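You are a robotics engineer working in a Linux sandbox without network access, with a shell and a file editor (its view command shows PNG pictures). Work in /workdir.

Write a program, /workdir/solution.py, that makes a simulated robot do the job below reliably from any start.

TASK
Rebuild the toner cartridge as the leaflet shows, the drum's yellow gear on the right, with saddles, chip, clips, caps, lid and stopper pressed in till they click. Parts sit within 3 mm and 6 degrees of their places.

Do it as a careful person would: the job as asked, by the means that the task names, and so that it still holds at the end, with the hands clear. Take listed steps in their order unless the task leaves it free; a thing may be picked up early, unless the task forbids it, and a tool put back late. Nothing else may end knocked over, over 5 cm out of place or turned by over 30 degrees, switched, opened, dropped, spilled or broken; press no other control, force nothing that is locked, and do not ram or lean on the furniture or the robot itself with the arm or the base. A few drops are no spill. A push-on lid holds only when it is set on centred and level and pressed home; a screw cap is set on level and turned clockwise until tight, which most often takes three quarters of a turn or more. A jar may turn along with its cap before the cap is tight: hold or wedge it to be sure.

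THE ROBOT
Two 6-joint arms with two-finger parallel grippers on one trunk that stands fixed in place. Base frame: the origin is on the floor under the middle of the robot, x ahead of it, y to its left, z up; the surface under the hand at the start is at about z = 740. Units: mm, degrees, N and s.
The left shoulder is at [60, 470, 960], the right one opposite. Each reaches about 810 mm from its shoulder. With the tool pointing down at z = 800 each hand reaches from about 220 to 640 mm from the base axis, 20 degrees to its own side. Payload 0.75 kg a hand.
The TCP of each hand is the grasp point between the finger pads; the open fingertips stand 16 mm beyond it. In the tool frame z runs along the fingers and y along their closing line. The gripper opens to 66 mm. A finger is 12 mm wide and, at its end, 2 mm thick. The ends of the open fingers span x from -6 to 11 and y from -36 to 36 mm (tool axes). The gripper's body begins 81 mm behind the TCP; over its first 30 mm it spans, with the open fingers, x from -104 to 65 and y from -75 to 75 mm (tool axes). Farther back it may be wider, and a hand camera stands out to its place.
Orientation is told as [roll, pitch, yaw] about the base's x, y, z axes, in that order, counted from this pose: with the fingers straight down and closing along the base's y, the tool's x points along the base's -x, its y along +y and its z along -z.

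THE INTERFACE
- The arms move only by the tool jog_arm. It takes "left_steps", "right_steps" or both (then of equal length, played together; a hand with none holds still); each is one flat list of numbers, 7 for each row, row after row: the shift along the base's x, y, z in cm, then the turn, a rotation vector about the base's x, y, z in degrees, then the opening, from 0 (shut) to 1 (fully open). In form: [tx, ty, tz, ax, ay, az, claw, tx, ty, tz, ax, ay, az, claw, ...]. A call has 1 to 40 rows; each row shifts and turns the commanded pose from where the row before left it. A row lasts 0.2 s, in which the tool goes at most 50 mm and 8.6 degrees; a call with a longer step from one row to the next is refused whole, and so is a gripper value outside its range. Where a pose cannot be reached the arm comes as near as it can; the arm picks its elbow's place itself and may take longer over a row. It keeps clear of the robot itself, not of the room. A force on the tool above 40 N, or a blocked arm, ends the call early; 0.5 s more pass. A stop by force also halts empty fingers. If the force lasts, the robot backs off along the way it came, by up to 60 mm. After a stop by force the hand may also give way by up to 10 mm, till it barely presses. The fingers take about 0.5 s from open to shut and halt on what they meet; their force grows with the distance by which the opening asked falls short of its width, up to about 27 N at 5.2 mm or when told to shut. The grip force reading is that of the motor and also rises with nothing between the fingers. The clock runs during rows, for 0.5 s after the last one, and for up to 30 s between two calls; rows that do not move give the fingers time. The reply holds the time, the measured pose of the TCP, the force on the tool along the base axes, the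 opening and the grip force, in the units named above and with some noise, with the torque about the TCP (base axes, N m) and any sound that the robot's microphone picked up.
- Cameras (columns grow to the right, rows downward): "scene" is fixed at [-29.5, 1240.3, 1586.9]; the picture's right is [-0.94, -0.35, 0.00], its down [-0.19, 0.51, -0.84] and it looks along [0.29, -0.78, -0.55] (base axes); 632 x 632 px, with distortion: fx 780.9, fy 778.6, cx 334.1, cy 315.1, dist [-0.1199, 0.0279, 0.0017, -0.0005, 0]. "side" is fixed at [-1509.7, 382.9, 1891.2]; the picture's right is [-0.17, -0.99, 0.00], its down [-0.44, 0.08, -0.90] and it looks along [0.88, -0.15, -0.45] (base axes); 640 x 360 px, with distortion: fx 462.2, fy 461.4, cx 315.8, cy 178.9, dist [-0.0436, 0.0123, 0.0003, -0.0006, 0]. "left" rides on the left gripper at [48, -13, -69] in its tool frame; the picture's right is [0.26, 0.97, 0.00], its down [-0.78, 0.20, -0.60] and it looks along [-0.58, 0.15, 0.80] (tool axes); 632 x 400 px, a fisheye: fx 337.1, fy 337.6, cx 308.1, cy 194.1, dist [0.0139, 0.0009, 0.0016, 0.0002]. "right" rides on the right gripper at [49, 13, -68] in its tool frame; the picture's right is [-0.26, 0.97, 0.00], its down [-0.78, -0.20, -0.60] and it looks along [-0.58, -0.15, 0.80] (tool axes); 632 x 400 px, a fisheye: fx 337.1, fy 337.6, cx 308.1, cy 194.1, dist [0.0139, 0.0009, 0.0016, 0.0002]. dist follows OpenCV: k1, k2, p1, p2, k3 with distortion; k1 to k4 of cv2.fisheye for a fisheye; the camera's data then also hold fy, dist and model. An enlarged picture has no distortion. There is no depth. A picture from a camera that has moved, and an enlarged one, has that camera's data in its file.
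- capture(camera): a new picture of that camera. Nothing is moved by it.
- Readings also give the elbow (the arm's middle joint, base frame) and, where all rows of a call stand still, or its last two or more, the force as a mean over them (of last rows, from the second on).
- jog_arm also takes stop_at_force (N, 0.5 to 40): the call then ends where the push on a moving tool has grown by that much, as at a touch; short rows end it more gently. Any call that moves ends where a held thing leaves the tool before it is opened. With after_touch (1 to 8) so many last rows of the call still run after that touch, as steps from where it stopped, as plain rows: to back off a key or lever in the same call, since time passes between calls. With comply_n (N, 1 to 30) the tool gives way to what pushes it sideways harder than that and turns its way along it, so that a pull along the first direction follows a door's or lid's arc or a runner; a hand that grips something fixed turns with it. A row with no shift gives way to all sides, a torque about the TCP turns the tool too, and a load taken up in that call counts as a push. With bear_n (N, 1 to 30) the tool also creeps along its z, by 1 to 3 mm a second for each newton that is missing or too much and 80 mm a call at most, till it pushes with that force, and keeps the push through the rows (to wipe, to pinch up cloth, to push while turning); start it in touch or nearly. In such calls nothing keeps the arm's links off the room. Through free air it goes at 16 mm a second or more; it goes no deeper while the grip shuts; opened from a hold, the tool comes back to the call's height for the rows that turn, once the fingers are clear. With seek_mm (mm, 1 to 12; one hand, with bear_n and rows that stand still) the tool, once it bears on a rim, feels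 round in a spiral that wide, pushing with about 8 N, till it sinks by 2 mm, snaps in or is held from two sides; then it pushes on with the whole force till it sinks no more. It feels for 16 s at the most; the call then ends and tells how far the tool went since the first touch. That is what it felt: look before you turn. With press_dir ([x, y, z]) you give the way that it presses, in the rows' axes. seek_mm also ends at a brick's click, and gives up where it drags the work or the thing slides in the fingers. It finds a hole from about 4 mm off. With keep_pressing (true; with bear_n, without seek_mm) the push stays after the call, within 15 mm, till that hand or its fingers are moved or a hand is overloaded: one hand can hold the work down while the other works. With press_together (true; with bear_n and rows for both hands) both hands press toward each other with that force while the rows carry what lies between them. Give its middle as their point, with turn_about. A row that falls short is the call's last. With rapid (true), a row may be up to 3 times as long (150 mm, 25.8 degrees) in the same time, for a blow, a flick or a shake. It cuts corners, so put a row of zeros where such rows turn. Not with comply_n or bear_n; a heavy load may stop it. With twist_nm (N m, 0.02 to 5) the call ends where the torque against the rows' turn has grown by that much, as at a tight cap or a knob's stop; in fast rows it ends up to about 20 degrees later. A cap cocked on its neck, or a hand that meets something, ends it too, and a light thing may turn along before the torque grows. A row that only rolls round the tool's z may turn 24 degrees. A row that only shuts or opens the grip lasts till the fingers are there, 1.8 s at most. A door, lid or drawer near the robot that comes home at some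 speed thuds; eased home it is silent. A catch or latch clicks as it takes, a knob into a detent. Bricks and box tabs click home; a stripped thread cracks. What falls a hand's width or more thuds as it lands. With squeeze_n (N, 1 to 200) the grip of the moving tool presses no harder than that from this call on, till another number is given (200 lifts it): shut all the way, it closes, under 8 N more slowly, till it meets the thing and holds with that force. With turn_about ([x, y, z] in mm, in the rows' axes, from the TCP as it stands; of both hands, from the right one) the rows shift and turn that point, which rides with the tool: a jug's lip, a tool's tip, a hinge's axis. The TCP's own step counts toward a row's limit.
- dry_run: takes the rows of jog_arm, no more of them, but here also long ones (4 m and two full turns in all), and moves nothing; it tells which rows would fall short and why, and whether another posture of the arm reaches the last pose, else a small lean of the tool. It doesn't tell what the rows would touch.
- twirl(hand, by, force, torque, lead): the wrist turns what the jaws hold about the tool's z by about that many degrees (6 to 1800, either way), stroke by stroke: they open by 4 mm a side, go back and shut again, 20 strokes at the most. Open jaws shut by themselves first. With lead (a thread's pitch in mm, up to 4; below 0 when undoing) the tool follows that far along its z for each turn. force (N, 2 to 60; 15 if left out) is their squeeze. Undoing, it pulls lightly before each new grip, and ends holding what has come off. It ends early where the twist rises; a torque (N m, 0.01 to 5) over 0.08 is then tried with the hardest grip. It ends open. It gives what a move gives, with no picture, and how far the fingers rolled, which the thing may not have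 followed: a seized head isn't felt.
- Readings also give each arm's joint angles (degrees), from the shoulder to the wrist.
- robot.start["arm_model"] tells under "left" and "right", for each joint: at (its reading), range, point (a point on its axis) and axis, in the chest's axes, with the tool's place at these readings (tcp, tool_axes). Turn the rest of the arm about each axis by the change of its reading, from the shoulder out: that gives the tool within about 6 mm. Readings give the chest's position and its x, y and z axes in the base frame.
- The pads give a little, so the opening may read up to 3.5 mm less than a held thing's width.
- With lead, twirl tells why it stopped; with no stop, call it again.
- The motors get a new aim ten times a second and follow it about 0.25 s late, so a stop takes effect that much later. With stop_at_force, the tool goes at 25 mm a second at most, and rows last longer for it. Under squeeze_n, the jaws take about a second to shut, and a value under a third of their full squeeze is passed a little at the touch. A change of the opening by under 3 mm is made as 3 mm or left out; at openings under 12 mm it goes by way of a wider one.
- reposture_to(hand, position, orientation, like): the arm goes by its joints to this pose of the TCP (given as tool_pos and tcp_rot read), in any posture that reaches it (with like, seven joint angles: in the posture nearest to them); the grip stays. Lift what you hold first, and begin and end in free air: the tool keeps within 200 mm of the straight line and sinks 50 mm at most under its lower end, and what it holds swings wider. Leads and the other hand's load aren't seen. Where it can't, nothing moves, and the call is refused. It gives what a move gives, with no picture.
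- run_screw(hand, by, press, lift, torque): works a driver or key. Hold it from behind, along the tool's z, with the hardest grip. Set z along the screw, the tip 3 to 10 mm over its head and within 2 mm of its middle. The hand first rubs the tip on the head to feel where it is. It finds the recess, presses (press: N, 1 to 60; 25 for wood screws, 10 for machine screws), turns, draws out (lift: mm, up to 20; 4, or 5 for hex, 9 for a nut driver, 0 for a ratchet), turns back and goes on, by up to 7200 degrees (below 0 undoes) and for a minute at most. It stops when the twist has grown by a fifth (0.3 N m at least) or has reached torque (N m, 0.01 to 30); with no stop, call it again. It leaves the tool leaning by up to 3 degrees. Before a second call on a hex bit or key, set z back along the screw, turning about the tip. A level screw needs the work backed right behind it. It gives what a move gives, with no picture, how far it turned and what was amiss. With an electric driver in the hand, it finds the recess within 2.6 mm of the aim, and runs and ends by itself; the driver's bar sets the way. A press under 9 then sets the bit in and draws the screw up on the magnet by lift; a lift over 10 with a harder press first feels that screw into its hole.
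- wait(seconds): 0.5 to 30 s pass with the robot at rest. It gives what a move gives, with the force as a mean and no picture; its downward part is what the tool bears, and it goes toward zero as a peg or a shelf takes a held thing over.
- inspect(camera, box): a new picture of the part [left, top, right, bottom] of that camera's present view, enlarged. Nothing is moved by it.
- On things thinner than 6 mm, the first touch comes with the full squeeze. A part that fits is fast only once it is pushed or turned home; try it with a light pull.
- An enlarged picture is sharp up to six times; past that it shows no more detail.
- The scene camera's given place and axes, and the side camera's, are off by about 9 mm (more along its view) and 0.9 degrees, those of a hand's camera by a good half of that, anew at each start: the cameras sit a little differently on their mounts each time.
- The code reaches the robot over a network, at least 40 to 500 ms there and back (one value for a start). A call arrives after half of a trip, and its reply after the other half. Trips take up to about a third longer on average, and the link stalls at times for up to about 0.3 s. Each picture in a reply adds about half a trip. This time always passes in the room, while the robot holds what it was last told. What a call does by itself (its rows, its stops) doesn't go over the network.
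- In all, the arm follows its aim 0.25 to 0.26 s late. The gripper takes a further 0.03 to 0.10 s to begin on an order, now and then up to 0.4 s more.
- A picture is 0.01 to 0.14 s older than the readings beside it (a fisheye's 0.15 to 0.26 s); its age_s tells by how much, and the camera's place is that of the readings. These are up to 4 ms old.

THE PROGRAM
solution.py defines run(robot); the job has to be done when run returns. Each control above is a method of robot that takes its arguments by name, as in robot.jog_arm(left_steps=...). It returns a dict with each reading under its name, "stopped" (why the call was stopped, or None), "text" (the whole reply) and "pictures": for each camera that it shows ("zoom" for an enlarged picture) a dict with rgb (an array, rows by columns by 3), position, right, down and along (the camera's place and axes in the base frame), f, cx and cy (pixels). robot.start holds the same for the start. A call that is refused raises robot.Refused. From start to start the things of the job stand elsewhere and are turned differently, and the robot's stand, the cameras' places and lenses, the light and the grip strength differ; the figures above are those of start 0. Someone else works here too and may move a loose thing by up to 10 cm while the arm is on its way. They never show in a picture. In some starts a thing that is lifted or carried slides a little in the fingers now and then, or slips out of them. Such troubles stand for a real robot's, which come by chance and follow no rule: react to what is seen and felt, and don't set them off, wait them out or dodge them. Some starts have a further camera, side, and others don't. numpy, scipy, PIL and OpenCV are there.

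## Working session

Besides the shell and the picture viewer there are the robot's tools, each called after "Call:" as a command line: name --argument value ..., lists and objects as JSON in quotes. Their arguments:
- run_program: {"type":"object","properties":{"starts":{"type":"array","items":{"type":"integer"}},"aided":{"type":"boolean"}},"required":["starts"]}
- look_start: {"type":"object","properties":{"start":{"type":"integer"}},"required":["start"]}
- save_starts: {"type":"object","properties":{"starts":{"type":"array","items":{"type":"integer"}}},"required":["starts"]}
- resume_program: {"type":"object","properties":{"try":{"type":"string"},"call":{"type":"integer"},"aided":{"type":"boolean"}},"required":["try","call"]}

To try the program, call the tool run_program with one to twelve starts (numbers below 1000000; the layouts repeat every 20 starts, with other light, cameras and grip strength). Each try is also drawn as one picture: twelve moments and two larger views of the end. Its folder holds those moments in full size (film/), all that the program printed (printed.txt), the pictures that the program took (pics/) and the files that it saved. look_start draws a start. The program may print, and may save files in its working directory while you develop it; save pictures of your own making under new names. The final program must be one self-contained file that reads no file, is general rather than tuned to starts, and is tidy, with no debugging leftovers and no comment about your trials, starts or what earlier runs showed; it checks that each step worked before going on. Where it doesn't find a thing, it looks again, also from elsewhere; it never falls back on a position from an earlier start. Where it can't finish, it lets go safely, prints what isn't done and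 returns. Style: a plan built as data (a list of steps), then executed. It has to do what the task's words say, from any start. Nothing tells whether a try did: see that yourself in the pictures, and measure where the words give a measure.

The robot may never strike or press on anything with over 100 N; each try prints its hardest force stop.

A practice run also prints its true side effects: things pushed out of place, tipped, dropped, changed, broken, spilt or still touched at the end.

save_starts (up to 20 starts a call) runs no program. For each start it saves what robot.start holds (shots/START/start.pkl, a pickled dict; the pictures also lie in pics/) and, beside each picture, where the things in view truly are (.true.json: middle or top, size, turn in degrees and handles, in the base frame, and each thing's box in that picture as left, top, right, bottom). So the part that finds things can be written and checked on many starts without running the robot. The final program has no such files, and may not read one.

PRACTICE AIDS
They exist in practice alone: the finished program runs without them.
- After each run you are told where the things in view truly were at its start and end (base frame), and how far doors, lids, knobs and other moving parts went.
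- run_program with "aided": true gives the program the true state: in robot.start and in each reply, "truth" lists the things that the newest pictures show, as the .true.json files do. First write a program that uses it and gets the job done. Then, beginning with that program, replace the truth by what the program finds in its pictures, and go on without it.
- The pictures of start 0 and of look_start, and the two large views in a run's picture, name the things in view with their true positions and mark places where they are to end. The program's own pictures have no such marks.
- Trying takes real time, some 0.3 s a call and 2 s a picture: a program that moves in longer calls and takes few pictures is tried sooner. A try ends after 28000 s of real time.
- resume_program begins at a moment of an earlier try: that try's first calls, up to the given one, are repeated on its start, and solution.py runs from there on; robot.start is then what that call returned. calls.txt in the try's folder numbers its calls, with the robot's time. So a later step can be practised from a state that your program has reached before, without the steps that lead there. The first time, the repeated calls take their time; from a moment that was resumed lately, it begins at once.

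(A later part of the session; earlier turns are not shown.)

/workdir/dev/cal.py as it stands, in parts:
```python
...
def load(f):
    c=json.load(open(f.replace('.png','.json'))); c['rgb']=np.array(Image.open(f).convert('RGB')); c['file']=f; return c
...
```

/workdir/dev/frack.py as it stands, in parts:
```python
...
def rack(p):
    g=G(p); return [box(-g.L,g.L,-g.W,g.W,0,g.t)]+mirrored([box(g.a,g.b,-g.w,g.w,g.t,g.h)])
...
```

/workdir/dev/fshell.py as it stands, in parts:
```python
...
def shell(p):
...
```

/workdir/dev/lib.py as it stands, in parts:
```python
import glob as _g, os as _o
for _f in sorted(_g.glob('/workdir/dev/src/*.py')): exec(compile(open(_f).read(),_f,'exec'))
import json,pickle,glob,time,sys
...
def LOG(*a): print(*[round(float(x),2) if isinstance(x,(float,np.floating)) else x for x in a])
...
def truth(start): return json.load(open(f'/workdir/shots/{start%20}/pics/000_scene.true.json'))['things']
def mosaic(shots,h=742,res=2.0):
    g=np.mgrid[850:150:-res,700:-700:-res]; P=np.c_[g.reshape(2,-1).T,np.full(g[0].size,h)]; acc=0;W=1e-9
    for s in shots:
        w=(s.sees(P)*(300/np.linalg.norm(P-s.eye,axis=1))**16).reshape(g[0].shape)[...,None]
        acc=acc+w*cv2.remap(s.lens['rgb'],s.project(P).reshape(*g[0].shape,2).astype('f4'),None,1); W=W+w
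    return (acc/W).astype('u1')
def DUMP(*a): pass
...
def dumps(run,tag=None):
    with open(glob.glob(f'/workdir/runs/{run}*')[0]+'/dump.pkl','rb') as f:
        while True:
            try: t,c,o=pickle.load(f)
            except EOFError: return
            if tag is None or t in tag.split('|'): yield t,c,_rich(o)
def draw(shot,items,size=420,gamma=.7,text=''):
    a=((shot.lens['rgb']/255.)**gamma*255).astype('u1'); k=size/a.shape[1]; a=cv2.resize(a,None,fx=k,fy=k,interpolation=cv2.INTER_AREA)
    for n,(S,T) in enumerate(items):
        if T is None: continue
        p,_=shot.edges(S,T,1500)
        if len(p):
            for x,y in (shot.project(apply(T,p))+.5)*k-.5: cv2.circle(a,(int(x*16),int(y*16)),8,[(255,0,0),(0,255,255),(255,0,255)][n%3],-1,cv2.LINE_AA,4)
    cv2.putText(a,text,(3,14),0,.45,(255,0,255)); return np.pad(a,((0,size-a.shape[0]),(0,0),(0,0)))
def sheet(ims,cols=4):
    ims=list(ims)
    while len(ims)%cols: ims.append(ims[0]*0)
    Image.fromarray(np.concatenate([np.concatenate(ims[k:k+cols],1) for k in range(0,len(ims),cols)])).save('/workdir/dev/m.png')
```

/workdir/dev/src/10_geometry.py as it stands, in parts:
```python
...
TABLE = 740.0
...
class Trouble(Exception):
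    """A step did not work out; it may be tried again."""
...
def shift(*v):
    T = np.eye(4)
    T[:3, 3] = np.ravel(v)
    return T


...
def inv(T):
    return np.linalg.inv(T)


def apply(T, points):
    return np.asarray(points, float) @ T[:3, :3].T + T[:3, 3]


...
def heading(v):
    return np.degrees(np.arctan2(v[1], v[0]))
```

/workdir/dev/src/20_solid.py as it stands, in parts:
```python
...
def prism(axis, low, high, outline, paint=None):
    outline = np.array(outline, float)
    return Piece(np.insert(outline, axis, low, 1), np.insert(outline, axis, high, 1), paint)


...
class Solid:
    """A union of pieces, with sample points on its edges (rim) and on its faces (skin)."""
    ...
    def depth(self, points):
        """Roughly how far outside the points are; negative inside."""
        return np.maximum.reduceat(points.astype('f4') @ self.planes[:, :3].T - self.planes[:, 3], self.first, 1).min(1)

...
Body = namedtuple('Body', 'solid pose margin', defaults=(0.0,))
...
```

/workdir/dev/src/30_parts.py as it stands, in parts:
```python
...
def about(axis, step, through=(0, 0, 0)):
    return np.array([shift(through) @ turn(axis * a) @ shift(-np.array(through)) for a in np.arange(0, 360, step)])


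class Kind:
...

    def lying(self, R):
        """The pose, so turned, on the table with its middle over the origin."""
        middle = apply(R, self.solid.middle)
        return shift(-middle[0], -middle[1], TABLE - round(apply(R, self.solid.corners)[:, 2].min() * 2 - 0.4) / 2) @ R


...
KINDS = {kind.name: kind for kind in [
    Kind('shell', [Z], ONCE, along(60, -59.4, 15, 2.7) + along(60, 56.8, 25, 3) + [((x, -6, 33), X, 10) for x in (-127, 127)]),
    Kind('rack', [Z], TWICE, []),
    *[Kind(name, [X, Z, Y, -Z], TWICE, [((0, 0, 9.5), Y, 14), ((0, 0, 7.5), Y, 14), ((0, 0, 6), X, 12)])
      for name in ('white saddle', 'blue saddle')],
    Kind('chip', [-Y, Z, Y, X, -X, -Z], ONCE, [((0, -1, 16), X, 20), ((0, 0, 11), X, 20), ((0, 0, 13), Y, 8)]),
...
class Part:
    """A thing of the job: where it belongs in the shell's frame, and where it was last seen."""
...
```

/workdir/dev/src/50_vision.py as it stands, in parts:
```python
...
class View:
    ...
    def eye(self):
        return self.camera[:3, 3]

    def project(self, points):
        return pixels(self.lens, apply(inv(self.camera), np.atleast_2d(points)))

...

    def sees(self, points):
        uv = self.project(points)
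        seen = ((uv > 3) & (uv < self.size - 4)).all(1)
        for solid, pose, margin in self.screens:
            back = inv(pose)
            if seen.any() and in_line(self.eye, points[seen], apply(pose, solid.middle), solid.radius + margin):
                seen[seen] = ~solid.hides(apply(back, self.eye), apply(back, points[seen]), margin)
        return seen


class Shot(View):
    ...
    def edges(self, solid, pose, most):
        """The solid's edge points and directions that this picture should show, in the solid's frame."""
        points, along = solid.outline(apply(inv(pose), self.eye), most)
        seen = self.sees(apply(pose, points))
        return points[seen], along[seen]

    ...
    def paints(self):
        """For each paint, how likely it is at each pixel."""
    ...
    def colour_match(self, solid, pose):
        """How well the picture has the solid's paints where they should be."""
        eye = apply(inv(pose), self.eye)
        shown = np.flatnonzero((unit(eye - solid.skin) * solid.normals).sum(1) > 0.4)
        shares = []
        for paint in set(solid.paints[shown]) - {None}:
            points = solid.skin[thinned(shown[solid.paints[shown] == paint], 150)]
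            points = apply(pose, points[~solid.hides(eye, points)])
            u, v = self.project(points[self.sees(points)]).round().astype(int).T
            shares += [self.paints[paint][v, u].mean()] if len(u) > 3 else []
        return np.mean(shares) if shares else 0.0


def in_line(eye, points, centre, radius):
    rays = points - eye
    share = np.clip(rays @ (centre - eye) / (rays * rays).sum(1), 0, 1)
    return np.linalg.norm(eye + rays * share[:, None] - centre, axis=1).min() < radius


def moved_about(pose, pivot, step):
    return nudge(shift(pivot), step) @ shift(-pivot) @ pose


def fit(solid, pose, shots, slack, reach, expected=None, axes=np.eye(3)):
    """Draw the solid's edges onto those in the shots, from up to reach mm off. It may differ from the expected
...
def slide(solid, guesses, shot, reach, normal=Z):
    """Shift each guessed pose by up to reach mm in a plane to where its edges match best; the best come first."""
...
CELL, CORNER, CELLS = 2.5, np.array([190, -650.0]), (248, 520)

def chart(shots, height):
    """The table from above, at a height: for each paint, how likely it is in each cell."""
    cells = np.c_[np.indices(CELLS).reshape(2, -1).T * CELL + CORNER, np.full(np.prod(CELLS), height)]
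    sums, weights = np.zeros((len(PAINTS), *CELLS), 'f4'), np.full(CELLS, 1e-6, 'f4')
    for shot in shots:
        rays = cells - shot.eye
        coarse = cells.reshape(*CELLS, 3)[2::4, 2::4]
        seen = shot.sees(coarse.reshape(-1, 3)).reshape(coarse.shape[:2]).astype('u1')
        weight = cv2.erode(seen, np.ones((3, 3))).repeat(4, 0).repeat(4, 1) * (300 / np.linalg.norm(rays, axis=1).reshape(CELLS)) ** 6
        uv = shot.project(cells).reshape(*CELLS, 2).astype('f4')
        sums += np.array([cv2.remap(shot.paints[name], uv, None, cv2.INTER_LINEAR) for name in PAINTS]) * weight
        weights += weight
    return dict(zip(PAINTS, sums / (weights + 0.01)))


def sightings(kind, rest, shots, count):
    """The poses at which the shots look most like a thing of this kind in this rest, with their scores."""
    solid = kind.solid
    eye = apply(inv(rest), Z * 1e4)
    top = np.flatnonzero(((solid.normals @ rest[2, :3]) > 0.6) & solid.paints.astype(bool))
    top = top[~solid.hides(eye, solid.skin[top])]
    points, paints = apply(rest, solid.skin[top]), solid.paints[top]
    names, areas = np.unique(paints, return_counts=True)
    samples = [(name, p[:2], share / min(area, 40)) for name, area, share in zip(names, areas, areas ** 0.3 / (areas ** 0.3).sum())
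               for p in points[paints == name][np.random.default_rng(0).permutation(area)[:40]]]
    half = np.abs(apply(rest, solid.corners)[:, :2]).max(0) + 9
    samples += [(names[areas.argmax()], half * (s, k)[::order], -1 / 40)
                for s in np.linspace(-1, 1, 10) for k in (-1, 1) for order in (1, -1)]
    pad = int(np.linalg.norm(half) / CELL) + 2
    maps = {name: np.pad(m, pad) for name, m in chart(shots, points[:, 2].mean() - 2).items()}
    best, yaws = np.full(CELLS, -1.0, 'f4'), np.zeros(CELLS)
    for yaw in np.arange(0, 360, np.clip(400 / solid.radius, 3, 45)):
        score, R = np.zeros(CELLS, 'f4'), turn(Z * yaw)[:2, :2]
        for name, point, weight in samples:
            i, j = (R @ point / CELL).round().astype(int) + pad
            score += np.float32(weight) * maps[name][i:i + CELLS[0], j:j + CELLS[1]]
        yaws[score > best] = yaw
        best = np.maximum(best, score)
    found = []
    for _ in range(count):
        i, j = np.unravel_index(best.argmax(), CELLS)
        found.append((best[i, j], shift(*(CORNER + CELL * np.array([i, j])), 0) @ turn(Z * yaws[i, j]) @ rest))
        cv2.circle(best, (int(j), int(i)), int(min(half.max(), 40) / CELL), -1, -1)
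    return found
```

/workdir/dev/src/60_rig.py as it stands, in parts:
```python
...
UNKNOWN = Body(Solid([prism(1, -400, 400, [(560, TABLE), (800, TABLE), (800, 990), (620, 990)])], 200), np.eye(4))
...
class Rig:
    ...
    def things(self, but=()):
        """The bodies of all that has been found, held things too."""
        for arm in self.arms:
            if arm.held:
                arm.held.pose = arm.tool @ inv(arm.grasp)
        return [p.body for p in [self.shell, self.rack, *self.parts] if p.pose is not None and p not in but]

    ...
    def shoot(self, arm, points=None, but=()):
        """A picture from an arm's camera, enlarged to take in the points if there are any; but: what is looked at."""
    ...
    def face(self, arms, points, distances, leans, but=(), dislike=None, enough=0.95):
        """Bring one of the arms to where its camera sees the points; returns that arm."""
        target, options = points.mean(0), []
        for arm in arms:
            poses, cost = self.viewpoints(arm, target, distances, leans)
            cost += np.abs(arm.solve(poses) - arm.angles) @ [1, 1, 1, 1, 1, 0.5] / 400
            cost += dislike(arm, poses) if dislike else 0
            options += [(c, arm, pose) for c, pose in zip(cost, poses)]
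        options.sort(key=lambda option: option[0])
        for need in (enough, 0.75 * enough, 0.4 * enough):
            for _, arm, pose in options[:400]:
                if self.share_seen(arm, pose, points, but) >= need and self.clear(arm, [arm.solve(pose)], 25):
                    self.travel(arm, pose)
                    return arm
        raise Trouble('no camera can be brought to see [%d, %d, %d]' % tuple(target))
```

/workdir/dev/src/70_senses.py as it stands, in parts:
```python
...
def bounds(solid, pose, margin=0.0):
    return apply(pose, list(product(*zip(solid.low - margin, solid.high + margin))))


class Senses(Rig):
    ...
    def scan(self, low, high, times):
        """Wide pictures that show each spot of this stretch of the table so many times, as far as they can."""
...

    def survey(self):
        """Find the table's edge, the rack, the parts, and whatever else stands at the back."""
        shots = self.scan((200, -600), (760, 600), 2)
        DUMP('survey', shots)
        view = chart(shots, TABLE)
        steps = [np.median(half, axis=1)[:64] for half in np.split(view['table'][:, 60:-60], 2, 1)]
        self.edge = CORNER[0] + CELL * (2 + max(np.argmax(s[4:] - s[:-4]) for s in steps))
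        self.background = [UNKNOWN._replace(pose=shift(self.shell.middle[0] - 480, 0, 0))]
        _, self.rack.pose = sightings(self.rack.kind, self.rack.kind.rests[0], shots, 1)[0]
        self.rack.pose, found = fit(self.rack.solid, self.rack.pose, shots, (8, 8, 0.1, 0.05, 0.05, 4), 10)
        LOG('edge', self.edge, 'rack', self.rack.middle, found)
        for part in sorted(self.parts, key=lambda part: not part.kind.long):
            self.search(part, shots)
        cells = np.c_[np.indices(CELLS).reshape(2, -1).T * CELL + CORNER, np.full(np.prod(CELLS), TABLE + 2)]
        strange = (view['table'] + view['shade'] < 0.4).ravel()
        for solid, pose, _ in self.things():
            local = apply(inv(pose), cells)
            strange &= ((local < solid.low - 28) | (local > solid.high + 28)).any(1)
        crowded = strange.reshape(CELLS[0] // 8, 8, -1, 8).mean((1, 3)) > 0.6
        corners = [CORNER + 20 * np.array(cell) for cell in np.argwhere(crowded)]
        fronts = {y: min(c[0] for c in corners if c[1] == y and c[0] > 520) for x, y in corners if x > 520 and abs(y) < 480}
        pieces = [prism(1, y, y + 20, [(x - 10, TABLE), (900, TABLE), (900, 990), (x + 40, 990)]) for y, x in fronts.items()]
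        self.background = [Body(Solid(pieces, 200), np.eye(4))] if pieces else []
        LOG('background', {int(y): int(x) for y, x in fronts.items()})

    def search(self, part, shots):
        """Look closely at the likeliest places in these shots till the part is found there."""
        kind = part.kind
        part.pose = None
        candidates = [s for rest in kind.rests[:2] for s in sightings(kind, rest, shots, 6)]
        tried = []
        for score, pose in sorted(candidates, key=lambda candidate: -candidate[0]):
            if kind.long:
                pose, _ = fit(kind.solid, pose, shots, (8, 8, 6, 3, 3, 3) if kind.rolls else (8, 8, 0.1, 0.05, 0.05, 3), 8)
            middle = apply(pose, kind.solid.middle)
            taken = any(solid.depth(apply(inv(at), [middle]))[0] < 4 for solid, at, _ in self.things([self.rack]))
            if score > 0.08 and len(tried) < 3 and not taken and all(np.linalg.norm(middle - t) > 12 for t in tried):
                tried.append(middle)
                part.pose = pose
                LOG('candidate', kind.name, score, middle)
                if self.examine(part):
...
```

View /workdir/start0/pics/000_scene.png

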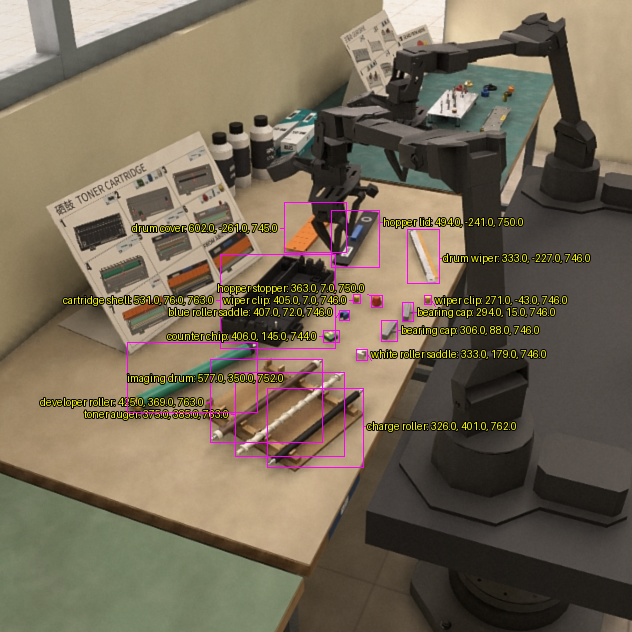

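```bash
cd /workdir; export OMP_NUM_THREADS=1 OPENBLAS_NUM_THREADS=1; cat > dev/v1.py <<'E'
exec(open('/workdir/dev/lib.py').read())
ims=[]
for run in ['021_start22','021_start34','021_start38']:
    sh=next(dumps(run,'survey'))[2]
    ims.append(mosaic(sh,res=2.0))
Image.fromarray(np.concatenate(ims,0)).save('/workdir/dev/m.png')
for s in (22,34,38):
    print(s,[(t['name'],np.round(t.get('middle',t.get('top'))).astype(int).tolist()) for t in truth(s)])
E
python3 dev/v1.py; python3 -c "
import json;print(json.dumps(json.load(open('/workdir/shots/2/pics/000_scene.true.json'))['things'][:4]))"; cat dev/paints.py | head -20
```

```text
[{"name": "cartridge shell", "centre": [539.0, -137.0, 763.0], "size": [264.0, 135.0, 47.0], "yaw": -107.0, "tilt": 0, "foot_top_z": [740.0, 787.0], "box": [321, 311, 406, 355]}, {"name": "charge roller", "centre": [437.0, 168.0, 762.0], "size": [228.0, 12.0, 12.0], "yaw": -83.0, "tilt": 11, "foot_top_z": [755.0, 769.0], "box": [270, 365, 330, 401]}, {"name": "toner auger", "centre": [489.0, 174.0, 763.0], "size": [254.0, 14.0, 14.0], "yaw": -83.0, "tilt": 9, "foot_top_z": [755.0, 771.0], "box": [254, 356, 321, 395]}, {"name": "developer roller", "centre": [540.0, 180.0, 763.0], "size": [262.0, 14.0, 14.0], "yaw": -83.0, "tilt": 9, "foot_top_z": [755.0, 771.0], "box": [241, 353, 299, 388]}]
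exec(open('/workdir/dev/lib.py').read())
NAME={'cartridge shell':'shell','toner auger':'auger','imaging drum':'drum','drum wiper':'wiper','drum cover':'cover','white roller saddle':'white saddle','blue roller saddle':'blue saddle','wiper clip':'clip','bearing cap':'cap','counter chip':'chip','hopper lid':'lid','hopper stopper':'stopper'}
def tone(sh):
    r,g,b=np.moveaxis(np.log(sh.image)*2,2,0); t=np.dstack([(r+g+b)/3,r-g,g-b]); s=t[::4,::4].reshape(-1,3)
    be=s[(np.abs(s[:,1]-0.12)<0.16)&(np.abs(s[:,2]-0.24)<0.22)&(s[:,0]>-1.2)]; m=np.median(be,0); return t-m,m
acc={}
if __name__=='__main__':
  for st in (20,27,30,34,38,31):
    shots=survey_shots(f'020_start{st}'); tn=[tone(s) for s in shots]; print(st,np.array([m for _,m in tn]).round(2).tolist()[::2])
    for t in truth(st):
        k=KINDS[NAME.get(t['name'],t['name'])]; c=np.array(t['centre']); S=k.solid
        rest=k.rests[0] if k.long or t['tilt']==0 and k.name in('clip','stopper') or t['tilt']==90 else k.rests[1]
        if k.rolls and c[2]>760: rest=shift(0,0,16)@rest
        for sh,(T,_) in zip(shots,tn):
            if not sh.sees(c[None])[0] or np.linalg.norm(sh.eye-c)>430: continue
            G=[shift(c[0],c[1],0)@turn(Z*(t['yaw']+a))@rest for a in ((0,180) if k.long else (0,90,180,270))]
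            P=slide(S,G,sh,9)
            if not P: continue
            pose,f=max((fit(S,p,[sh],(5,5,.5,.3,.3,3),2) for p in P[:2]),key=lambda r:r[1]+sh.colour_match(S,r[0]))
            if f<0.55: continueAttributeError: 'NoneType' object has no attribute 'rint'

The above exception was the direct cause of the following exception:

Traceback (most recent call last):
  File "/workdir/dev/v1.py", line 8, in <module>
    print(s,[(t['name'],np.round(t.get('middle',t.get('top'))).astype(int).tolist()) for t in truth(s)])
                        ~~~~~~~~^^^^^^^^^^^^^^^^^^^^^^^^^^^^^^
TypeError: loop of ufunc does not support argument 0 of type NoneType which has no callable rint method
```

View /workdir/dev/m.png

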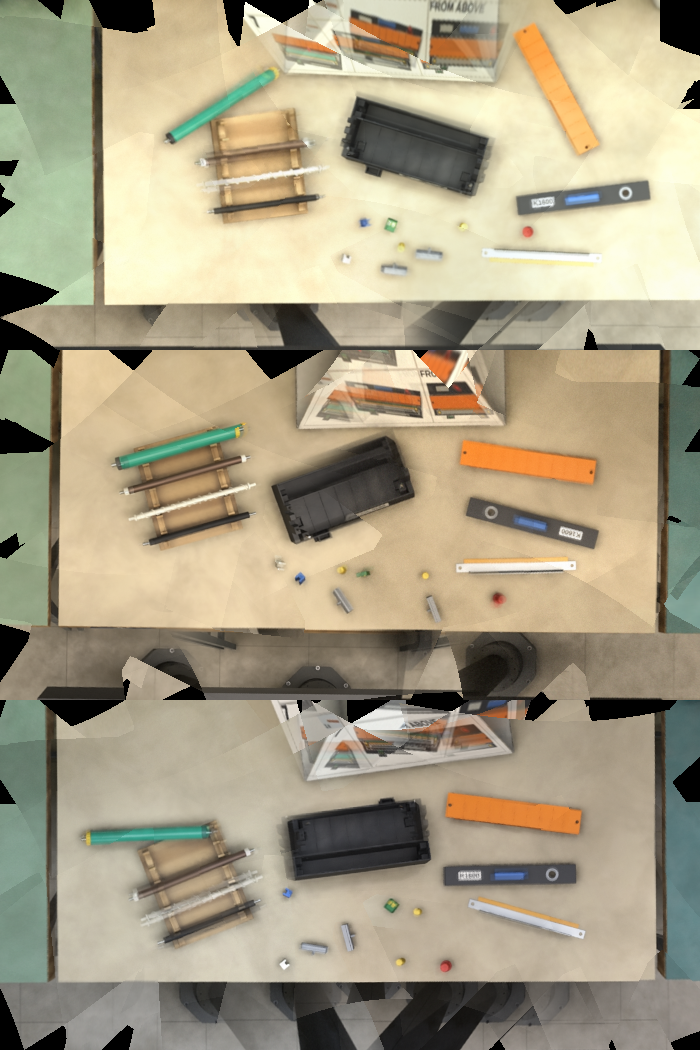

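```bash
cd /workdir; export OMP_NUM_THREADS=1 OPENBLAS_NUM_THREADS=1; cat >> dev/lib.py <<'E'
NAME={'cartridge shell':'shell','toner auger':'auger','imaging drum':'drum','drum wiper':'wiper','drum cover':'cover','white roller saddle':'white saddle','blue roller saddle':'blue saddle','wiper clip':'clip','bearing cap':'cap','counter chip':'chip','hopper lid':'lid','hopper stopper':'stopper'}
E
python3 - <<'E'
exec(open('/workdir/dev/lib.py').read())
for s in range(20):
    print(s,' '.join('%s(%d,%d,%d,%d,%d)'%(NAME.get(t['name'],t['name'])[:5],*t['centre'],t['yaw'],t['tilt']) for t in truth(s)))
E
```

```text
0 shell(531,76,763,-92,0) charg(326,401,762,-108,11) auger(375,385,763,-108,9) devel(425,369,763,-108,9) drum(577,350,752,63,179) wiper(333,-227,746,117,0) cover(602,-261,745,91,0) white(333,179,746,-5,90) clip(405,7,746,-111,0) cap(306,88,746,177,90) blue (407,72,746,-114,90) clip(271,-43,746,-69,0) cap(294,15,746,-168,90) chip(406,145,744,63,90) lid(494,-241,750,-86,0) stopp(363,7,750,155,0)
1 shell(498,-10,763,-89,0) charg(386,292,762,-82,11) auger(438,299,763,-82,9) devel(490,306,763,-82,9) drum(541,313,768,-82,4) wiper(330,-389,746,-79,0) cover(593,-388,745,-127,0) white(337,136,746,143,90) clip(398,-5,746,-85,0) cap(215,45,746,151,90) blue (305,-8,746,21,90) clip(233,-78,746,23,0) cap(319,-149,746,-71,90) chip(359,77,744,129,90) lid(410,-310,750,-90,0) stopp(387,-133,750,106,0)
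2 shell(539,-137,763,-107,0) charg(437,168,762,-83,11) auger(489,174,763,-83,9) devel(540,180,763,-83,9) drum(635,256,752,-58,0) wiper(327,-387,746,87,0) cover(659,-421,745,28,0) white(331,6,746,166,90) clip(352,-107,746,167,0) cap(311,-93,746,-7,90) blue (401,-32,747,-80,0) clip(392,-230,746,140,0) cap(340,-163,746,-7,90) chip(395,-87,744,68,90) lid(446,-470,750,-83,0) stopp(379,-360,750,-96,0)
3 shell(531,5,763,-87,0) charg(461,291,762,-70,11) auger(510,309,763,-70,9) devel(559,327,763,-70,9) drum(608,344,768,-70,4) wiper(404,-422,746,106,0) cover(693,-427,745,119,0) white(353,20,746,-63,90) clip(403,-63,746,-89,0) cap(314,129,746,-42,90) blue (428,136,747,-103,0) clip(419,-99,746,-146,0) cap(363,-97,746,-8,90) chip(389,31,751,-97,0) lid(510,-310,750,-90,0) stopp(442,-266,750,72,0)
4 shell(548,-11,763,-90,0) charg(445,256,762,-69,11) auger(494,274,763,-69,9) devel(543,292,763,-69,9) drum(591,311,768,-69,4) wiper(421,-317,746,-96,0) cover(704,-394,745,-138,0) white(430,85,746,-15,90) clip(425,-26,746,-22,0) cap(344,110,746,-43,90) blue (388,33,746,-7,90) clip(445,-107,746,63,0) cap(394,-104,746,-85,90) chip(372,-11,744,-129,90) lid(497,-297,750,84,0) stopp(354,-185,750,-89,0)
5 shell(464,-24,763,-84,0) charg(371,257,762,-86,11) auger(423,261,763,-86,9) devel(475,264,763,-86,9) drum(527,267,768,-86,4) wiper(334,-360,746,-90,0) cover(542,-319,745,-111,0) white(271,96,746,-162,90) clip(349,-80,746,-97,0) cap(271,5,746,-54,90) blue (291,-42,746,-87,90) clip(411,-185,746,174,0) cap(329,-166,746,94,90) chip(355,37,744,-174,90) lid(390,-378,750,-93,0) stopp(282,-107,750,-51,0)
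6 shell(520,-105,763,-86,0) charg(358,265,762,-119,11) auger(403,240,763,-119,9) devel(448,214,763,-119,9) drum(494,189,768,-119,4) wiper(340,-514,746,-58,0) cover(589,-422,745,85,0) white(389,16,746,137,90) clip(408,-189,746,62,0) cap(304,-5,746,-75,90) blue (405,-100,747,-66,0) clip(391,-263,746,98,0) cap(328,-138,746,-164,90) chip(410,-151,751,-65,0) lid(487,-394,750,-89,0) stopp(274,-291,750,113,0)
7 shell(494,40,763,-90,0) charg(378,335,762,-76,11) auger(429,348,763,-76,9) devel(479,360,763,-76,9) drum(646,413,752,-76,44) wiper(629,-275,746,-101,0) cover(513,-287,745,-95,0) white(268,106,746,26,90) clip(383,-22,746,160,0) cap(317,53,746,54,90) blue (338,144,746,51,90) clip(329,-34,746,-36,0) cap(382,-77,746,106,90) chip(386,140,744,94,90) lid(417,-246,750,83,0) stopp(331,-164,750,-88,0)
8 shell(553,-36,763,-101,0) charg(444,242,762,-76,11) auger(494,255,763,-76,9) devel(545,268,763,-76,9) drum(595,281,768,-76,4) wiper(357,-391,746,-116,0) cover(650,-392,745,-32,0) white(302,160,746,89,90) clip(423,-83,746,166,0) cap(303,10,746,-44,90) blue (401,-18,746,24,90) clip(337,-228,746,104,0) cap(299,-99,746,-126,90) chip(381,-86,744,132,90) lid(460,-360,750,-90,0) stopp(320,-160,750,107,0)
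9 shell(554,-23,763,-85,0) charg(423,253,762,-80,11) auger(474,262,763,-80,9) devel(526,272,763,-80,9) drum(577,281,768,-80,4) wiper(363,-390,746,101,0) cover(563,-356,745,-74,0) white(304,-51,746,-94,90) clip(351,-126,746,172,0) cap(390,-4,746,175,90) blue (431,65,746,22,90) clip(344,-186,746,-178,0) cap(285,-134,746,-41,90) chip(373,-73,744,175,90) lid(450,-309,750,-90,0) stopp(295,-326,750,-164,0)
10 shell(511,46,763,73,0) charg(441,409,762,-109,11) auger(490,392,763,-109,9) devel(539,375,763,-109,9) drum(589,359,768,-109,4) wiper(272,136,746,-88,0) cover(663,-308,745,167,0) white(462,222,746,-90,90) clip(361,-17,746,92,0) cap(325,97,750,-3,0) blue (497,223,747,-61,0) clip(299,-115,746,170,0) cap(335,-88,750,5,0) chip(367,26,744,-135,90) lid(465,-265,750,-91,0) stopp(389,-138,750,-108,0)
11 shell(543,38,763,-91,0) charg(338,354,762,-80,11) auger(389,363,763,-80,9) devel(440,373,763,-80,9) drum(608,417,752,-71,23) wiper(310,-354,746,84,0) cover(612,-276,745,-70,0) white(372,165,746,89,90) clip(388,-19,746,-44,0) cap(328,32,746,86,90) blue (398,103,747,-93,0) clip(441,-30,746,52,0) cap(320,-50,746,-171,90) chip(435,40,744,110,90) lid(486,-262,750,-88,0) stopp(286,-144,750,2,0)
12 shell(520,-69,763,-80,0) charg(329,313,762,-109,11) auger(378,296,763,-109,9) devel(427,279,763,-109,9) drum(547,282,752,-99,0) wiper(380,-413,746,-79,0) cover(581,-451,745,-116,0) white(390,126,746,118,90) clip(343,-17,746,-164,0) cap(330,36,746,-71,90) blue (431,97,746,-98,90) clip(392,-169,746,-92,0) cap(403,-54,746,-175,90) chip(313,-93,744,137,90) lid(458,-372,750,-90,0) stopp(310,-223,750,-88,0)
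13 shell(501,-24,763,-91,0) charg(453,276,762,-85,11) auger(505,281,763,-85,9) devel(557,285,763,-85,9) drum(609,290,768,-85,4) wiper(380,-372,746,78,0) cover(618,-240,745,-88,0) white(283,87,746,4,90) clip(382,-100,746,-101,0) cap(323,128,746,93,90) blue (427,135,746,-101,90) clip(390,-196,746,-16,0) cap(306,-41,746,-128,90) chip(393,33,744,166,90) lid(463,-343,750,-90,0) stopp(353,-195,750,95,0)
14 shell(559,19,763,-70,0) charg(493,311,762,-74,11) auger(543,325,763,-74,9) devel(593,339,763,-74,9) drum(643,353,768,-74,4) wiper(425,-326,746,-88,0) cover(629,-349,745,-97,0) white(421,148,747,-99,0) clip(409,19,746,-57,0) cap(345,23,746,125,90) blue (390,105,746,-43,90) clip(400,-145,746,7,0) cap(333,-159,746,111,90) chip(402,-25,751,-77,0) lid(508,-358,750,76,0) stopp(357,-290,750,24,0)
15 shell(532,32,763,-78,0) charg(398,347,762,-88,11) auger(450,348,763,-88,9) devel(502,350,763,-88,9) drum(554,351,768,-88,4) wiper(401,-197,746,88,0) cover(614,-369,745,91,0) white(382,150,746,-145,90) clip(312,-38,746,-30,0) cap(329,123,746,24,90) blue (395,102,747,-71,0) clip(358,-211,746,-165,0) cap(321,40,746,-20,90) chip(393,34,744,-5,90) lid(460,-260,750,-90,0) stopp(289,-103,750,-9,0)
16 shell(452,20,763,-91,0) charg(311,276,762,-71,11) auger(360,292,763,-71,9) devel(409,309,763,-71,9) drum(459,326,768,-71,4) wiper(341,-397,746,29,0) cover(503,-320,745,-90,0) white(307,114,746,85,90) clip(423,-208,746,97,0) cap(318,-42,746,168,90) blue (332,46,746,-117,90) clip(345,-162,746,109,0) cap(258,-93,750,-28,0) chip(262,-16,744,178,90) lid(574,-284,750,87,0) stopp(335,-242,750,-112,0)
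17 shell(498,72,763,-90,0) charg(426,400,762,-97,11) auger(477,394,763,-97,9) devel(529,388,763,-97,9) drum(581,382,768,-97,4) wiper(371,-252,746,-91,0) cover(636,-259,745,-98,0) white(318,171,746,168,90) clip(407,-47,746,-172,0) cap(295,93,746,-167,90) blue (360,77,746,-126,90) clip(404,18,746,-93,0) cap(280,11,746,151,90) chip(398,73,751,-82,0) lid(454,-240,750,79,0) stopp(323,-79,750,-31,0)
18 shell(578,-10,763,97,0) charg(413,284,762,-69,11) auger(461,303,763,-69,9) devel(510,321,763,-69,9) drum(585,409,756,92,10) wiper(421,-351,746,-106,0) cover(626,-325,745,-97,0) white(330,134,746,129,90) clip(333,-100,746,-159,0) cap(357,75,746,171,90) blue (469,127,746,-118,90) clip(431,-134,746,37,0) cap(384,3,746,-75,90) chip(443,-80,744,52,90) lid(505,-317,750,-89,0) stopp(324,-189,750,-30,0)
19 shell(530,81,763,-89,0) charg(375,441,762,-111,11) auger(423,423,763,-111,9) devel(472,404,763,-111,9) drum(521,386,768,-111,4) wiper(362,-248,746,-66,0) cover(601,-204,745,-96,0) white(305,141,746,-94,90) clip(436,85,746,160,0) cap(397,186,746,90,90) blue (431,222,746,-97,90) clip(345,-67,746,76,0) cap(289,7,750,28,0) chip(335,74,744,-18,90) lid(477,-247,750,84,0) stopp(351,-23,750,-8,0)
```

```bash
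cd /workdir; export OMP_NUM_THREADS=1 OPENBLAS_NUM_THREADS=1; python3 - <<'E'
exec(open('/workdir/dev/lib.py').read())
ims=[]
for t,c,(name,shot,before,after) in dumps('021_start38','recognise'):
    if not KINDS[name].long or name in('drum','auger','wiper','lid'): ims.append(draw(shot,[(KINDS[name].solid,after)],text=name,gamma=1))
sheet(ims)
E
```

```text
(no output)
```

View /workdir/dev/m.png

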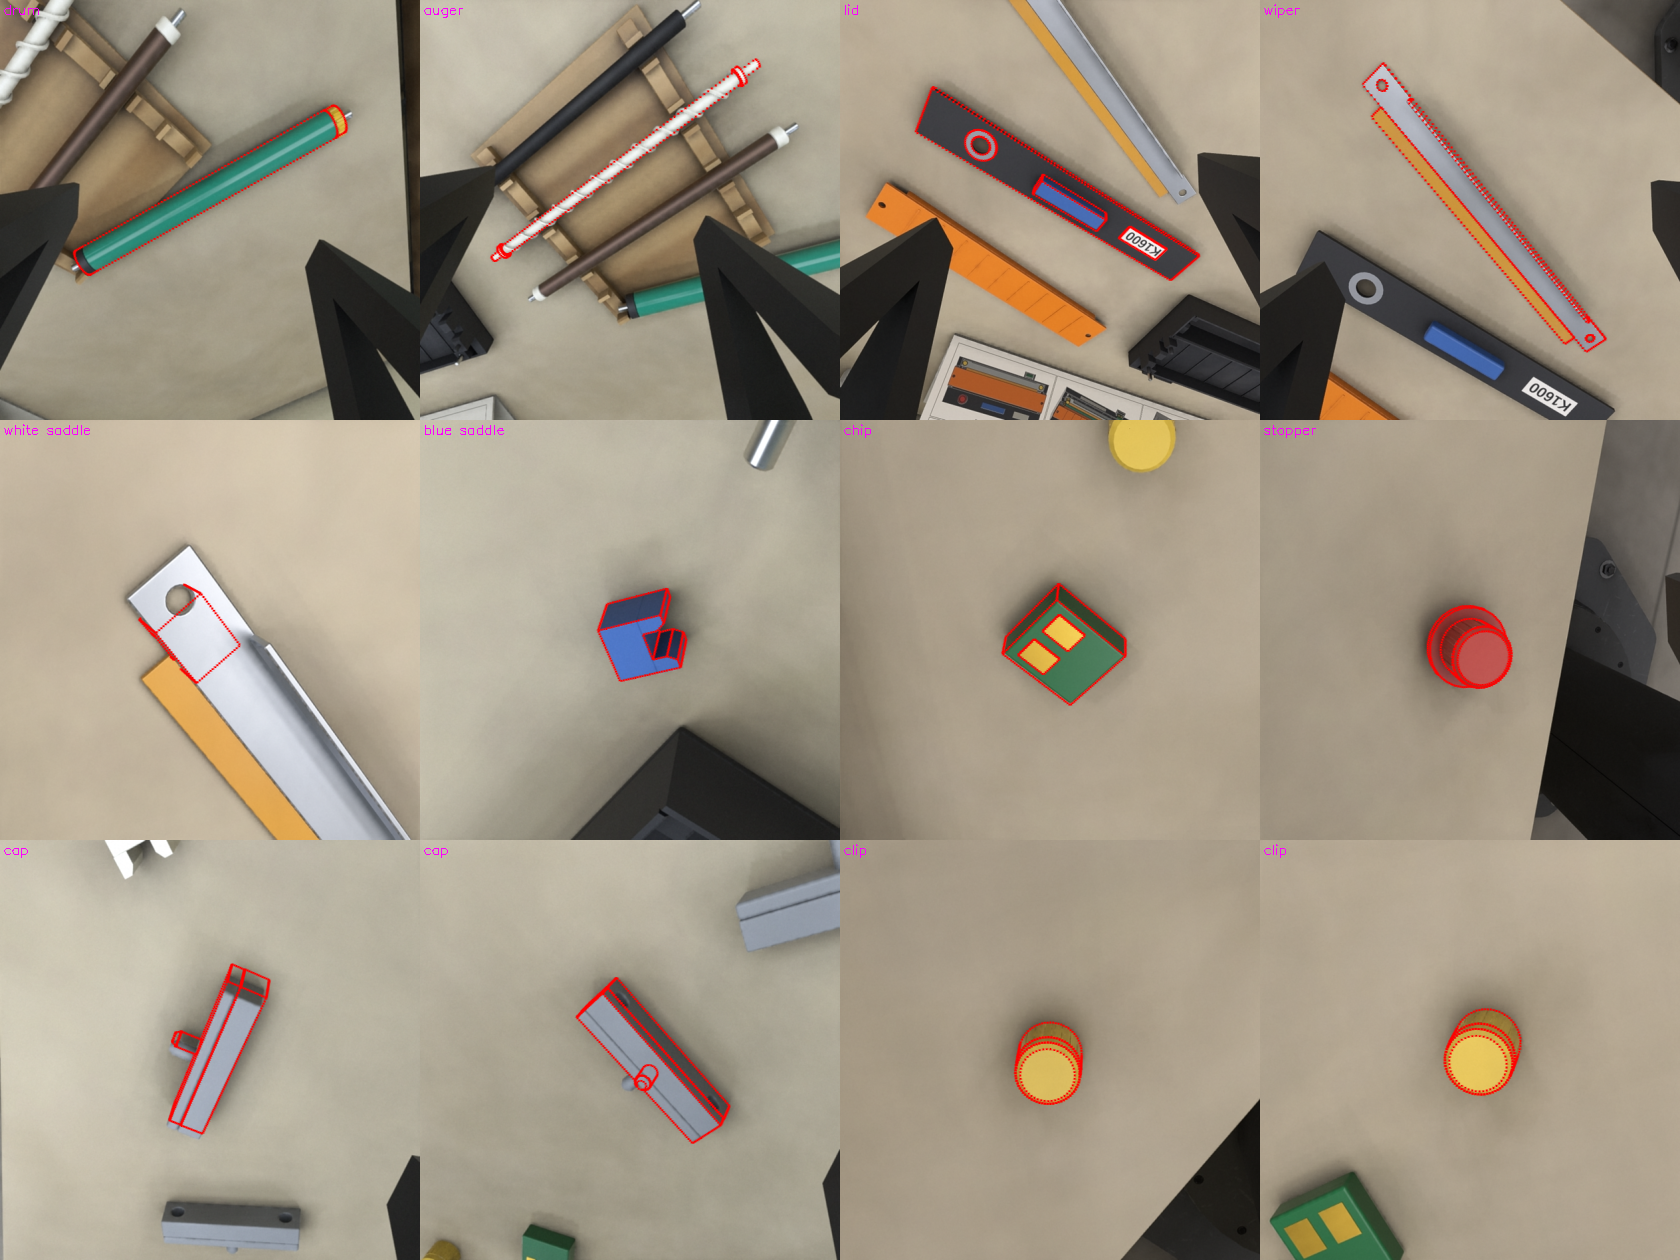

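```bash
cd /workdir; export OMP_NUM_THREADS=1 OPENBLAS_NUM_THREADS=1; python3 - <<'E'
import re
def sub(f,a,b):
    s=open('dev/src/'+f).read(); assert s.count(a)==1,(f,a,s.count(a)); open('dev/src/'+f,'w').write(s.replace(a,b))
f='50_vision.py'
sub(f,'''    def sees(self, points):
        uv = self.project(points)
        seen = ((uv > 3) & (uv < self.size - 4)).all(1)
        for solid, pose, margin in self.screens:
            back = inv(pose)
            if seen.any() and in_line(self.eye, points[seen], apply(pose, solid.middle), solid.radius + margin):
                seen[seen]''','''    def sees(self, points, subject=None):
        uv = self.project(points)
        seen = ((uv > 3) & (uv < self.size - 4)).all(1)
        for solid, pose, margin in self.screens:
            if solid is not subject and seen.any() and in_line(self.eye, points[seen], apply(pose, solid.middle), solid.radius + margin):
                back = inv(pose)
                seen[seen]''')
sub(f,"seen = self.sees(apply(pose, points))","seen = self.sees(apply(pose, points), solid)")
sub(f,"self.project(points[self.sees(points)])","self.project(points[self.sees(points, solid)])")
s=open('dev/src/'+f).read()
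i=s.index('def chart('); j=s.index('def sightings(')
s=s[:i]+'''def table_cells(height):
    return np.c_[np.indices(CELLS).reshape(2, -1).T * CELL + CORNER, np.full(np.prod(CELLS), height)]


def chart(shots, height, paints, known=()):
    """The table from above, at a height: how likely each paint is in each cell, the known bodies left out."""
    cells = table_cells(height)
    sums, weights = np.zeros((len(paints), *CELLS), 'f4'), np.full(CELLS, 1e-6, 'f4')
    for shot in shots:
        free = np.ones(shot.size[::-1], 'f4')
        for solid, pose, _ in known:
            uv = shot.project(apply(pose, solid.probes))
            u, v = uv[((uv >= 0) & (uv < shot.size)).all(1)].astype(int).T
            free[v, u] = 0
        free = cv2.erode(free, np.ones((7, 7)))
        coarse = cells.reshape(*CELLS, 3)[2::4, 2::4]
        seen = shot.sees(coarse.reshape(-1, 3)).reshape(coarse.shape[:2]).astype('u1')
        nearness = (300 / np.linalg.norm(coarse - shot.eye, axis=2)) ** 6
        weight = (cv2.erode(seen, np.ones((3, 3))) * nearness).repeat(4, 0).repeat(4, 1)
        uv = shot.project(cells).reshape(*CELLS, 2).astype('f4')
        sums += np.array([cv2.remap(shot.paints[name] * free, uv, None, cv2.INTER_LINEAR) for name in paints]) * weight
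        weights += weight
    return dict(zip(paints, sums / (weights + 0.01)))


'''+s[j:]
open('dev/src/'+f,'w').write(s)
sub(f,"def sightings(kind, rest, shots, count):","def sightings(kind, rest, shots, count, known=(), allowed=True):")
sub(f,"chart(shots, points[:, 2].mean() - 2).items()","chart(shots, points[:, 2].mean() - 2, names, known).items()")
sub(f,"    found = []\n    for _ in range(count):","    found, best = [], np.where(allowed, best, -1)\n    for _ in range(count):")
f='70_senses.py'
s=open('dev/src/'+f).read()
i=s.index('    def survey(')
s=s[:i]+'''    def survey(self):
        """Find the table's edge, the rack, the parts, and whatever else stands at the back."""
        shots = self.scan((200, -600), (760, 600), 2)
        DUMP('survey', shots)
        view = chart(shots, TABLE, ['table', 'shade'])
        steps = [np.median(half, axis=1)[:64] for half in np.split(view['table'][:, 60:-60], 2, 1)]
        self.edge = CORNER[0] + CELL * (2 + max(np.argmax(s[4:] - s[:-4]) for s in steps))
        self.background = [UNKNOWN._replace(pose=shift(self.shell.middle[0] - 480, 0, 0))]
        _, self.rack.pose = sightings(self.rack.kind, self.rack.kind.rests[0], shots, 1)[0]
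        self.rack.pose, found = fit(self.rack.solid, self.rack.pose, shots, (8, 8, 0.1, 0.05, 0.05, 4), 10)
        LOG('edge', self.edge, 'rack', self.rack.middle, found)
        for part in self.parts[::-1]:
            if part.kind.long:
                self.search(part, shots)
        self.outline_background(view['table'] + view['shade'] < 0.4)
        for part in self.parts:
            if not part.kind.long:
                self.search(part, shots)

    def outline_background(self, covered):
        """What covers the back of the table and is no thing of the job is kept clear of, as a wall."""
        cells = table_cells(TABLE + 2)
        for solid, pose, _ in self.things():
            local = apply(inv(pose), cells)
            covered &= ((local < solid.low - 28) | (local > solid.high + 28)).any(1).reshape(CELLS)
        crowded = covered.reshape(CELLS[0] // 8, 8, -1, 8).mean((1, 3)) > 0.45
        corners = [(x, y) for x, y in CORNER + 8 * CELL * np.argwhere(crowded) if x > 520 and abs(y) < 480]
        fronts = {y: min(x for x, beside in corners if abs(beside - y) < 30) for _, y in corners}
        pieces = [prism(1, y, y + 20, [(x - 10, TABLE), (900, TABLE), (900, 990), (x + 40, 990)]) for y, x in fronts.items()]
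        self.background = [Body(Solid(pieces, 200), np.eye(4))] if pieces else []
        LOG('background', {int(y): int(x) for y, x in sorted(fronts.items())[::3]})

    def search(self, part, shots):
        """Look closely at the likeliest places in these shots till the part is found there."""
        kind, part.pose = part.kind, None
        cells = table_cells(TABLE + 2)
        allowed = (cells[:, 0] > self.edge) & (np.abs(cells[:, 1]) < 590)
        for solid, pose, _ in [] if kind.long else self.background:
            allowed[allowed] = solid.depth(apply(inv(pose), cells[allowed])) > 20
        known = self.things([self.rack])
        candidates = [s for rest in kind.rests[:2] for s in sightings(kind, rest, shots, 4, known, allowed.reshape(CELLS))]
        tried = []
        for score, pose in sorted(candidates, key=lambda candidate: -candidate[0]):
            if kind.long:
                pose, _ = fit(kind.solid, pose, shots, (8, 8, 6, 3, 3, 3) if kind.rolls else (8, 8, 0.1, 0.05, 0.05, 3), 8)
            middle = apply(pose, kind.solid.middle)
            if score > 0.08 and len(tried) < 3 and all(np.linalg.norm(middle - t) > 12 for t in tried):
                tried.append(middle)
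                part.pose = pose
                LOG('candidate', kind.name, score, middle)
                if self.examine(part):
                    return True
                part.pose = None
        return False

    def examine(self, part):
        """Take a close look at where the part should lie; whether it is there."""
        long = part.kind.long
        arm = self.face(self.arms, bounds(part.solid, part.pose, 2 if long else 12), (260, 320) if long else (170, 210),
                        (0, 15, 30) if long else (20, 32), [part], enough=0.85 if long else 0.99)
        return arm is not None and self.recognise(part, self.shoot(arm, bounds(part.solid, part.pose, 20), [part]), 14)

    def recognise(self, part, shot, reach):
        """Fit the part to a shot: as it lay if that does, else in any other way of lying."""
        kind, solid = part.kind, part.solid
        turned = [moved_about(part.pose, part.middle, np.r_[0, 0, 0, 0, 0, a]) for a in (0, -3, 3, 180, 177, 183)]
        groups = [turned[:3], turned[3:]] if kind.long else [turned[:1]] + [
            [shift(*part.middle[:2], 0) @ pose for pose in kind.turnings(rest, 140 / solid.radius)] for rest in kind.rests]
        slack = (5, 5, 1.5, 0.15, 0.15, 8) if kind.rolls else (5, 5, 0.4, 0.15, 0.15, 8)
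        results = []
        for guesses in groups:
            for pose in slide(solid, guesses, shot, reach)[:1 if kind.long else 4]:
                pose, found = fit(solid, pose, [shot], slack, 3 if kind.long else 2)
                results.append((found, shot.colour_match(solid, pose), pose))
        found, colour, pose = max(results, key=lambda result: result[0] + 0.6 * result[1], default=(0, 0, None))
        LOG('  recognise', kind.name, found, colour, None if pose is None else (apply(pose, solid.middle), pose[2, :3], round(heading(pose[:, 0]))), np.sort([r[0] for r in results])[::-1][:8])
        DUMP('recognise', (kind.name, shot, part.pose, pose))
        if found > (0.45 if kind.long else 0.6) and colour > 0.15:
            part.pose = pose
            return True
        return False
'''
open('dev/src/'+f,'w').write(s)
sub('60_rig.py',"        raise Trouble('no camera can be brought to see [%d, %d, %d]' % tuple(target))\n","")
sub('60_rig.py',"returns that arm.","returns that arm, or None.")
sub('30_parts.py','''    def lying(self, R):''','''    def turnings(self, rest, step):
        """The rest turned about the vertical in such steps, without those that look alike."""
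        alike = np.sum(self.same[:, :3, :3] @ rest[2, :3] @ rest[2, :3] > 0.999)
        return about(Z, step)[:max(1, round(360 / step / alike))] @ rest

    def lying(self, R):''')
E
python3 - <<'E'
exec(open('/workdir/dev/lib.py').read())
class S(Senses):
    def __init__(s): pass
ims=[]
for t,c,(name,shot,before,after) in dumps('021_start38','recognise'):
    p=Part(name); p.pose=before; t=time.time(); S().recognise(p,shot,14); print('    t',round(time.time()-t,1))
E
```

```text
  recognise charge roller 0.95 0.92 (array([407.08, 282.29, 762.62]), array([-0.01, -0.01,  1.  ]), -68) [0.95 0.95]
    t 0.3
  recognise developer roller 0.86 0.89 (array([504.73, 319.2 , 762.62]), array([-0.01, -0.  ,  1.  ]), 111) [0.86 0.84]
    t 0.3
  recognise drum 0.75 0.88 (array([580.34, 406.06, 756.26]), array([-0.04,  0.03,  1.  ]), 92) [0.75 0.65]
    t 0.3
  recognise auger 0.7 0.88 (array([456.6 , 298.78, 763.38]), array([ 0., -0.,  1.]), -69) [0.7  0.69]
    t 0.3
  recognise lid 0.8 0.89 (array([ 500.26, -318.55,  750.57]), array([-0., -0.,  1.]), -89) [0.8  0.54]
    t 0.3
  recognise wiper 0.72 0.48 (array([ 415.64, -352.8 ,  745.75]), array([-0., -0.,  1.]), -105) [0.72 0.32]
    t 0.3
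  recognise cover 0.97 0.99 (array([ 622.09, -326.73,  744.4 ]), array([-0.,  0.,  1.]), 83) [0.97 0.97]
    t 0.3
  recognise white saddle 0.36 0.72 (array([ 385.8 , -457.62,  747.5 ]), array([-0.,  0., -1.]), 74) [0.42 0.42 0.36 0.35 0.33 0.31 0.31 0.31]
    t 0.5
  recognise blue saddle 0.97 0.93 (array([464.1 , 124.19, 745.87]), array([1., 0., 0.]), -150) [0.97 0.97 0.97 0.96 0.48 0.47 0.43 0.42]
    t 0.5
  recognise chip 0.79 0.93 (array([438.13, -82.61, 743.78]), array([ 0., -1.,  0.]), -127) [0.79 0.78 0.78 0.69 0.69 0.67 0.47 0.45]
    t 1.2
  recognise stopper 0.89 1.0 (array([ 319.79, -191.91,  750.85]), array([-0.,  0.,  1.]), -1) [0.89 0.89 0.41 0.4  0.38 0.38 0.38 0.36]
    t 0.4
  recognise cap 0.54 0.8 (array([352.66,  76.12, 745.93]), array([1., 0., 0.]), -9) [0.54 0.46 0.46 0.46 0.34 0.31 0.31 0.3 ]
    t 0.9
  recognise cap 0.57 0.49 (array([378.63,   4.54, 750.23]), array([-0., -0.,  1.]), 105) [0.57 0.57 0.56 0.55 0.36 0.3  0.29 0.28]
    t 0.9
  recognise clip 0.92 0.95 (array([ 328.29, -101.91,  746.67]), array([0., 0., 1.]), 108) [0.92 0.92 0.87 0.39 0.35 0.3  0.3 ]
    t 0.4
  recognise clip 0.93 0.99 (array([ 426.57, -135.81,  746.67]), array([-0.,  0.,  1.]), 1) [0.93 0.92 0.88 0.38 0.36 0.32 0.3 ]
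    t 0.4
```

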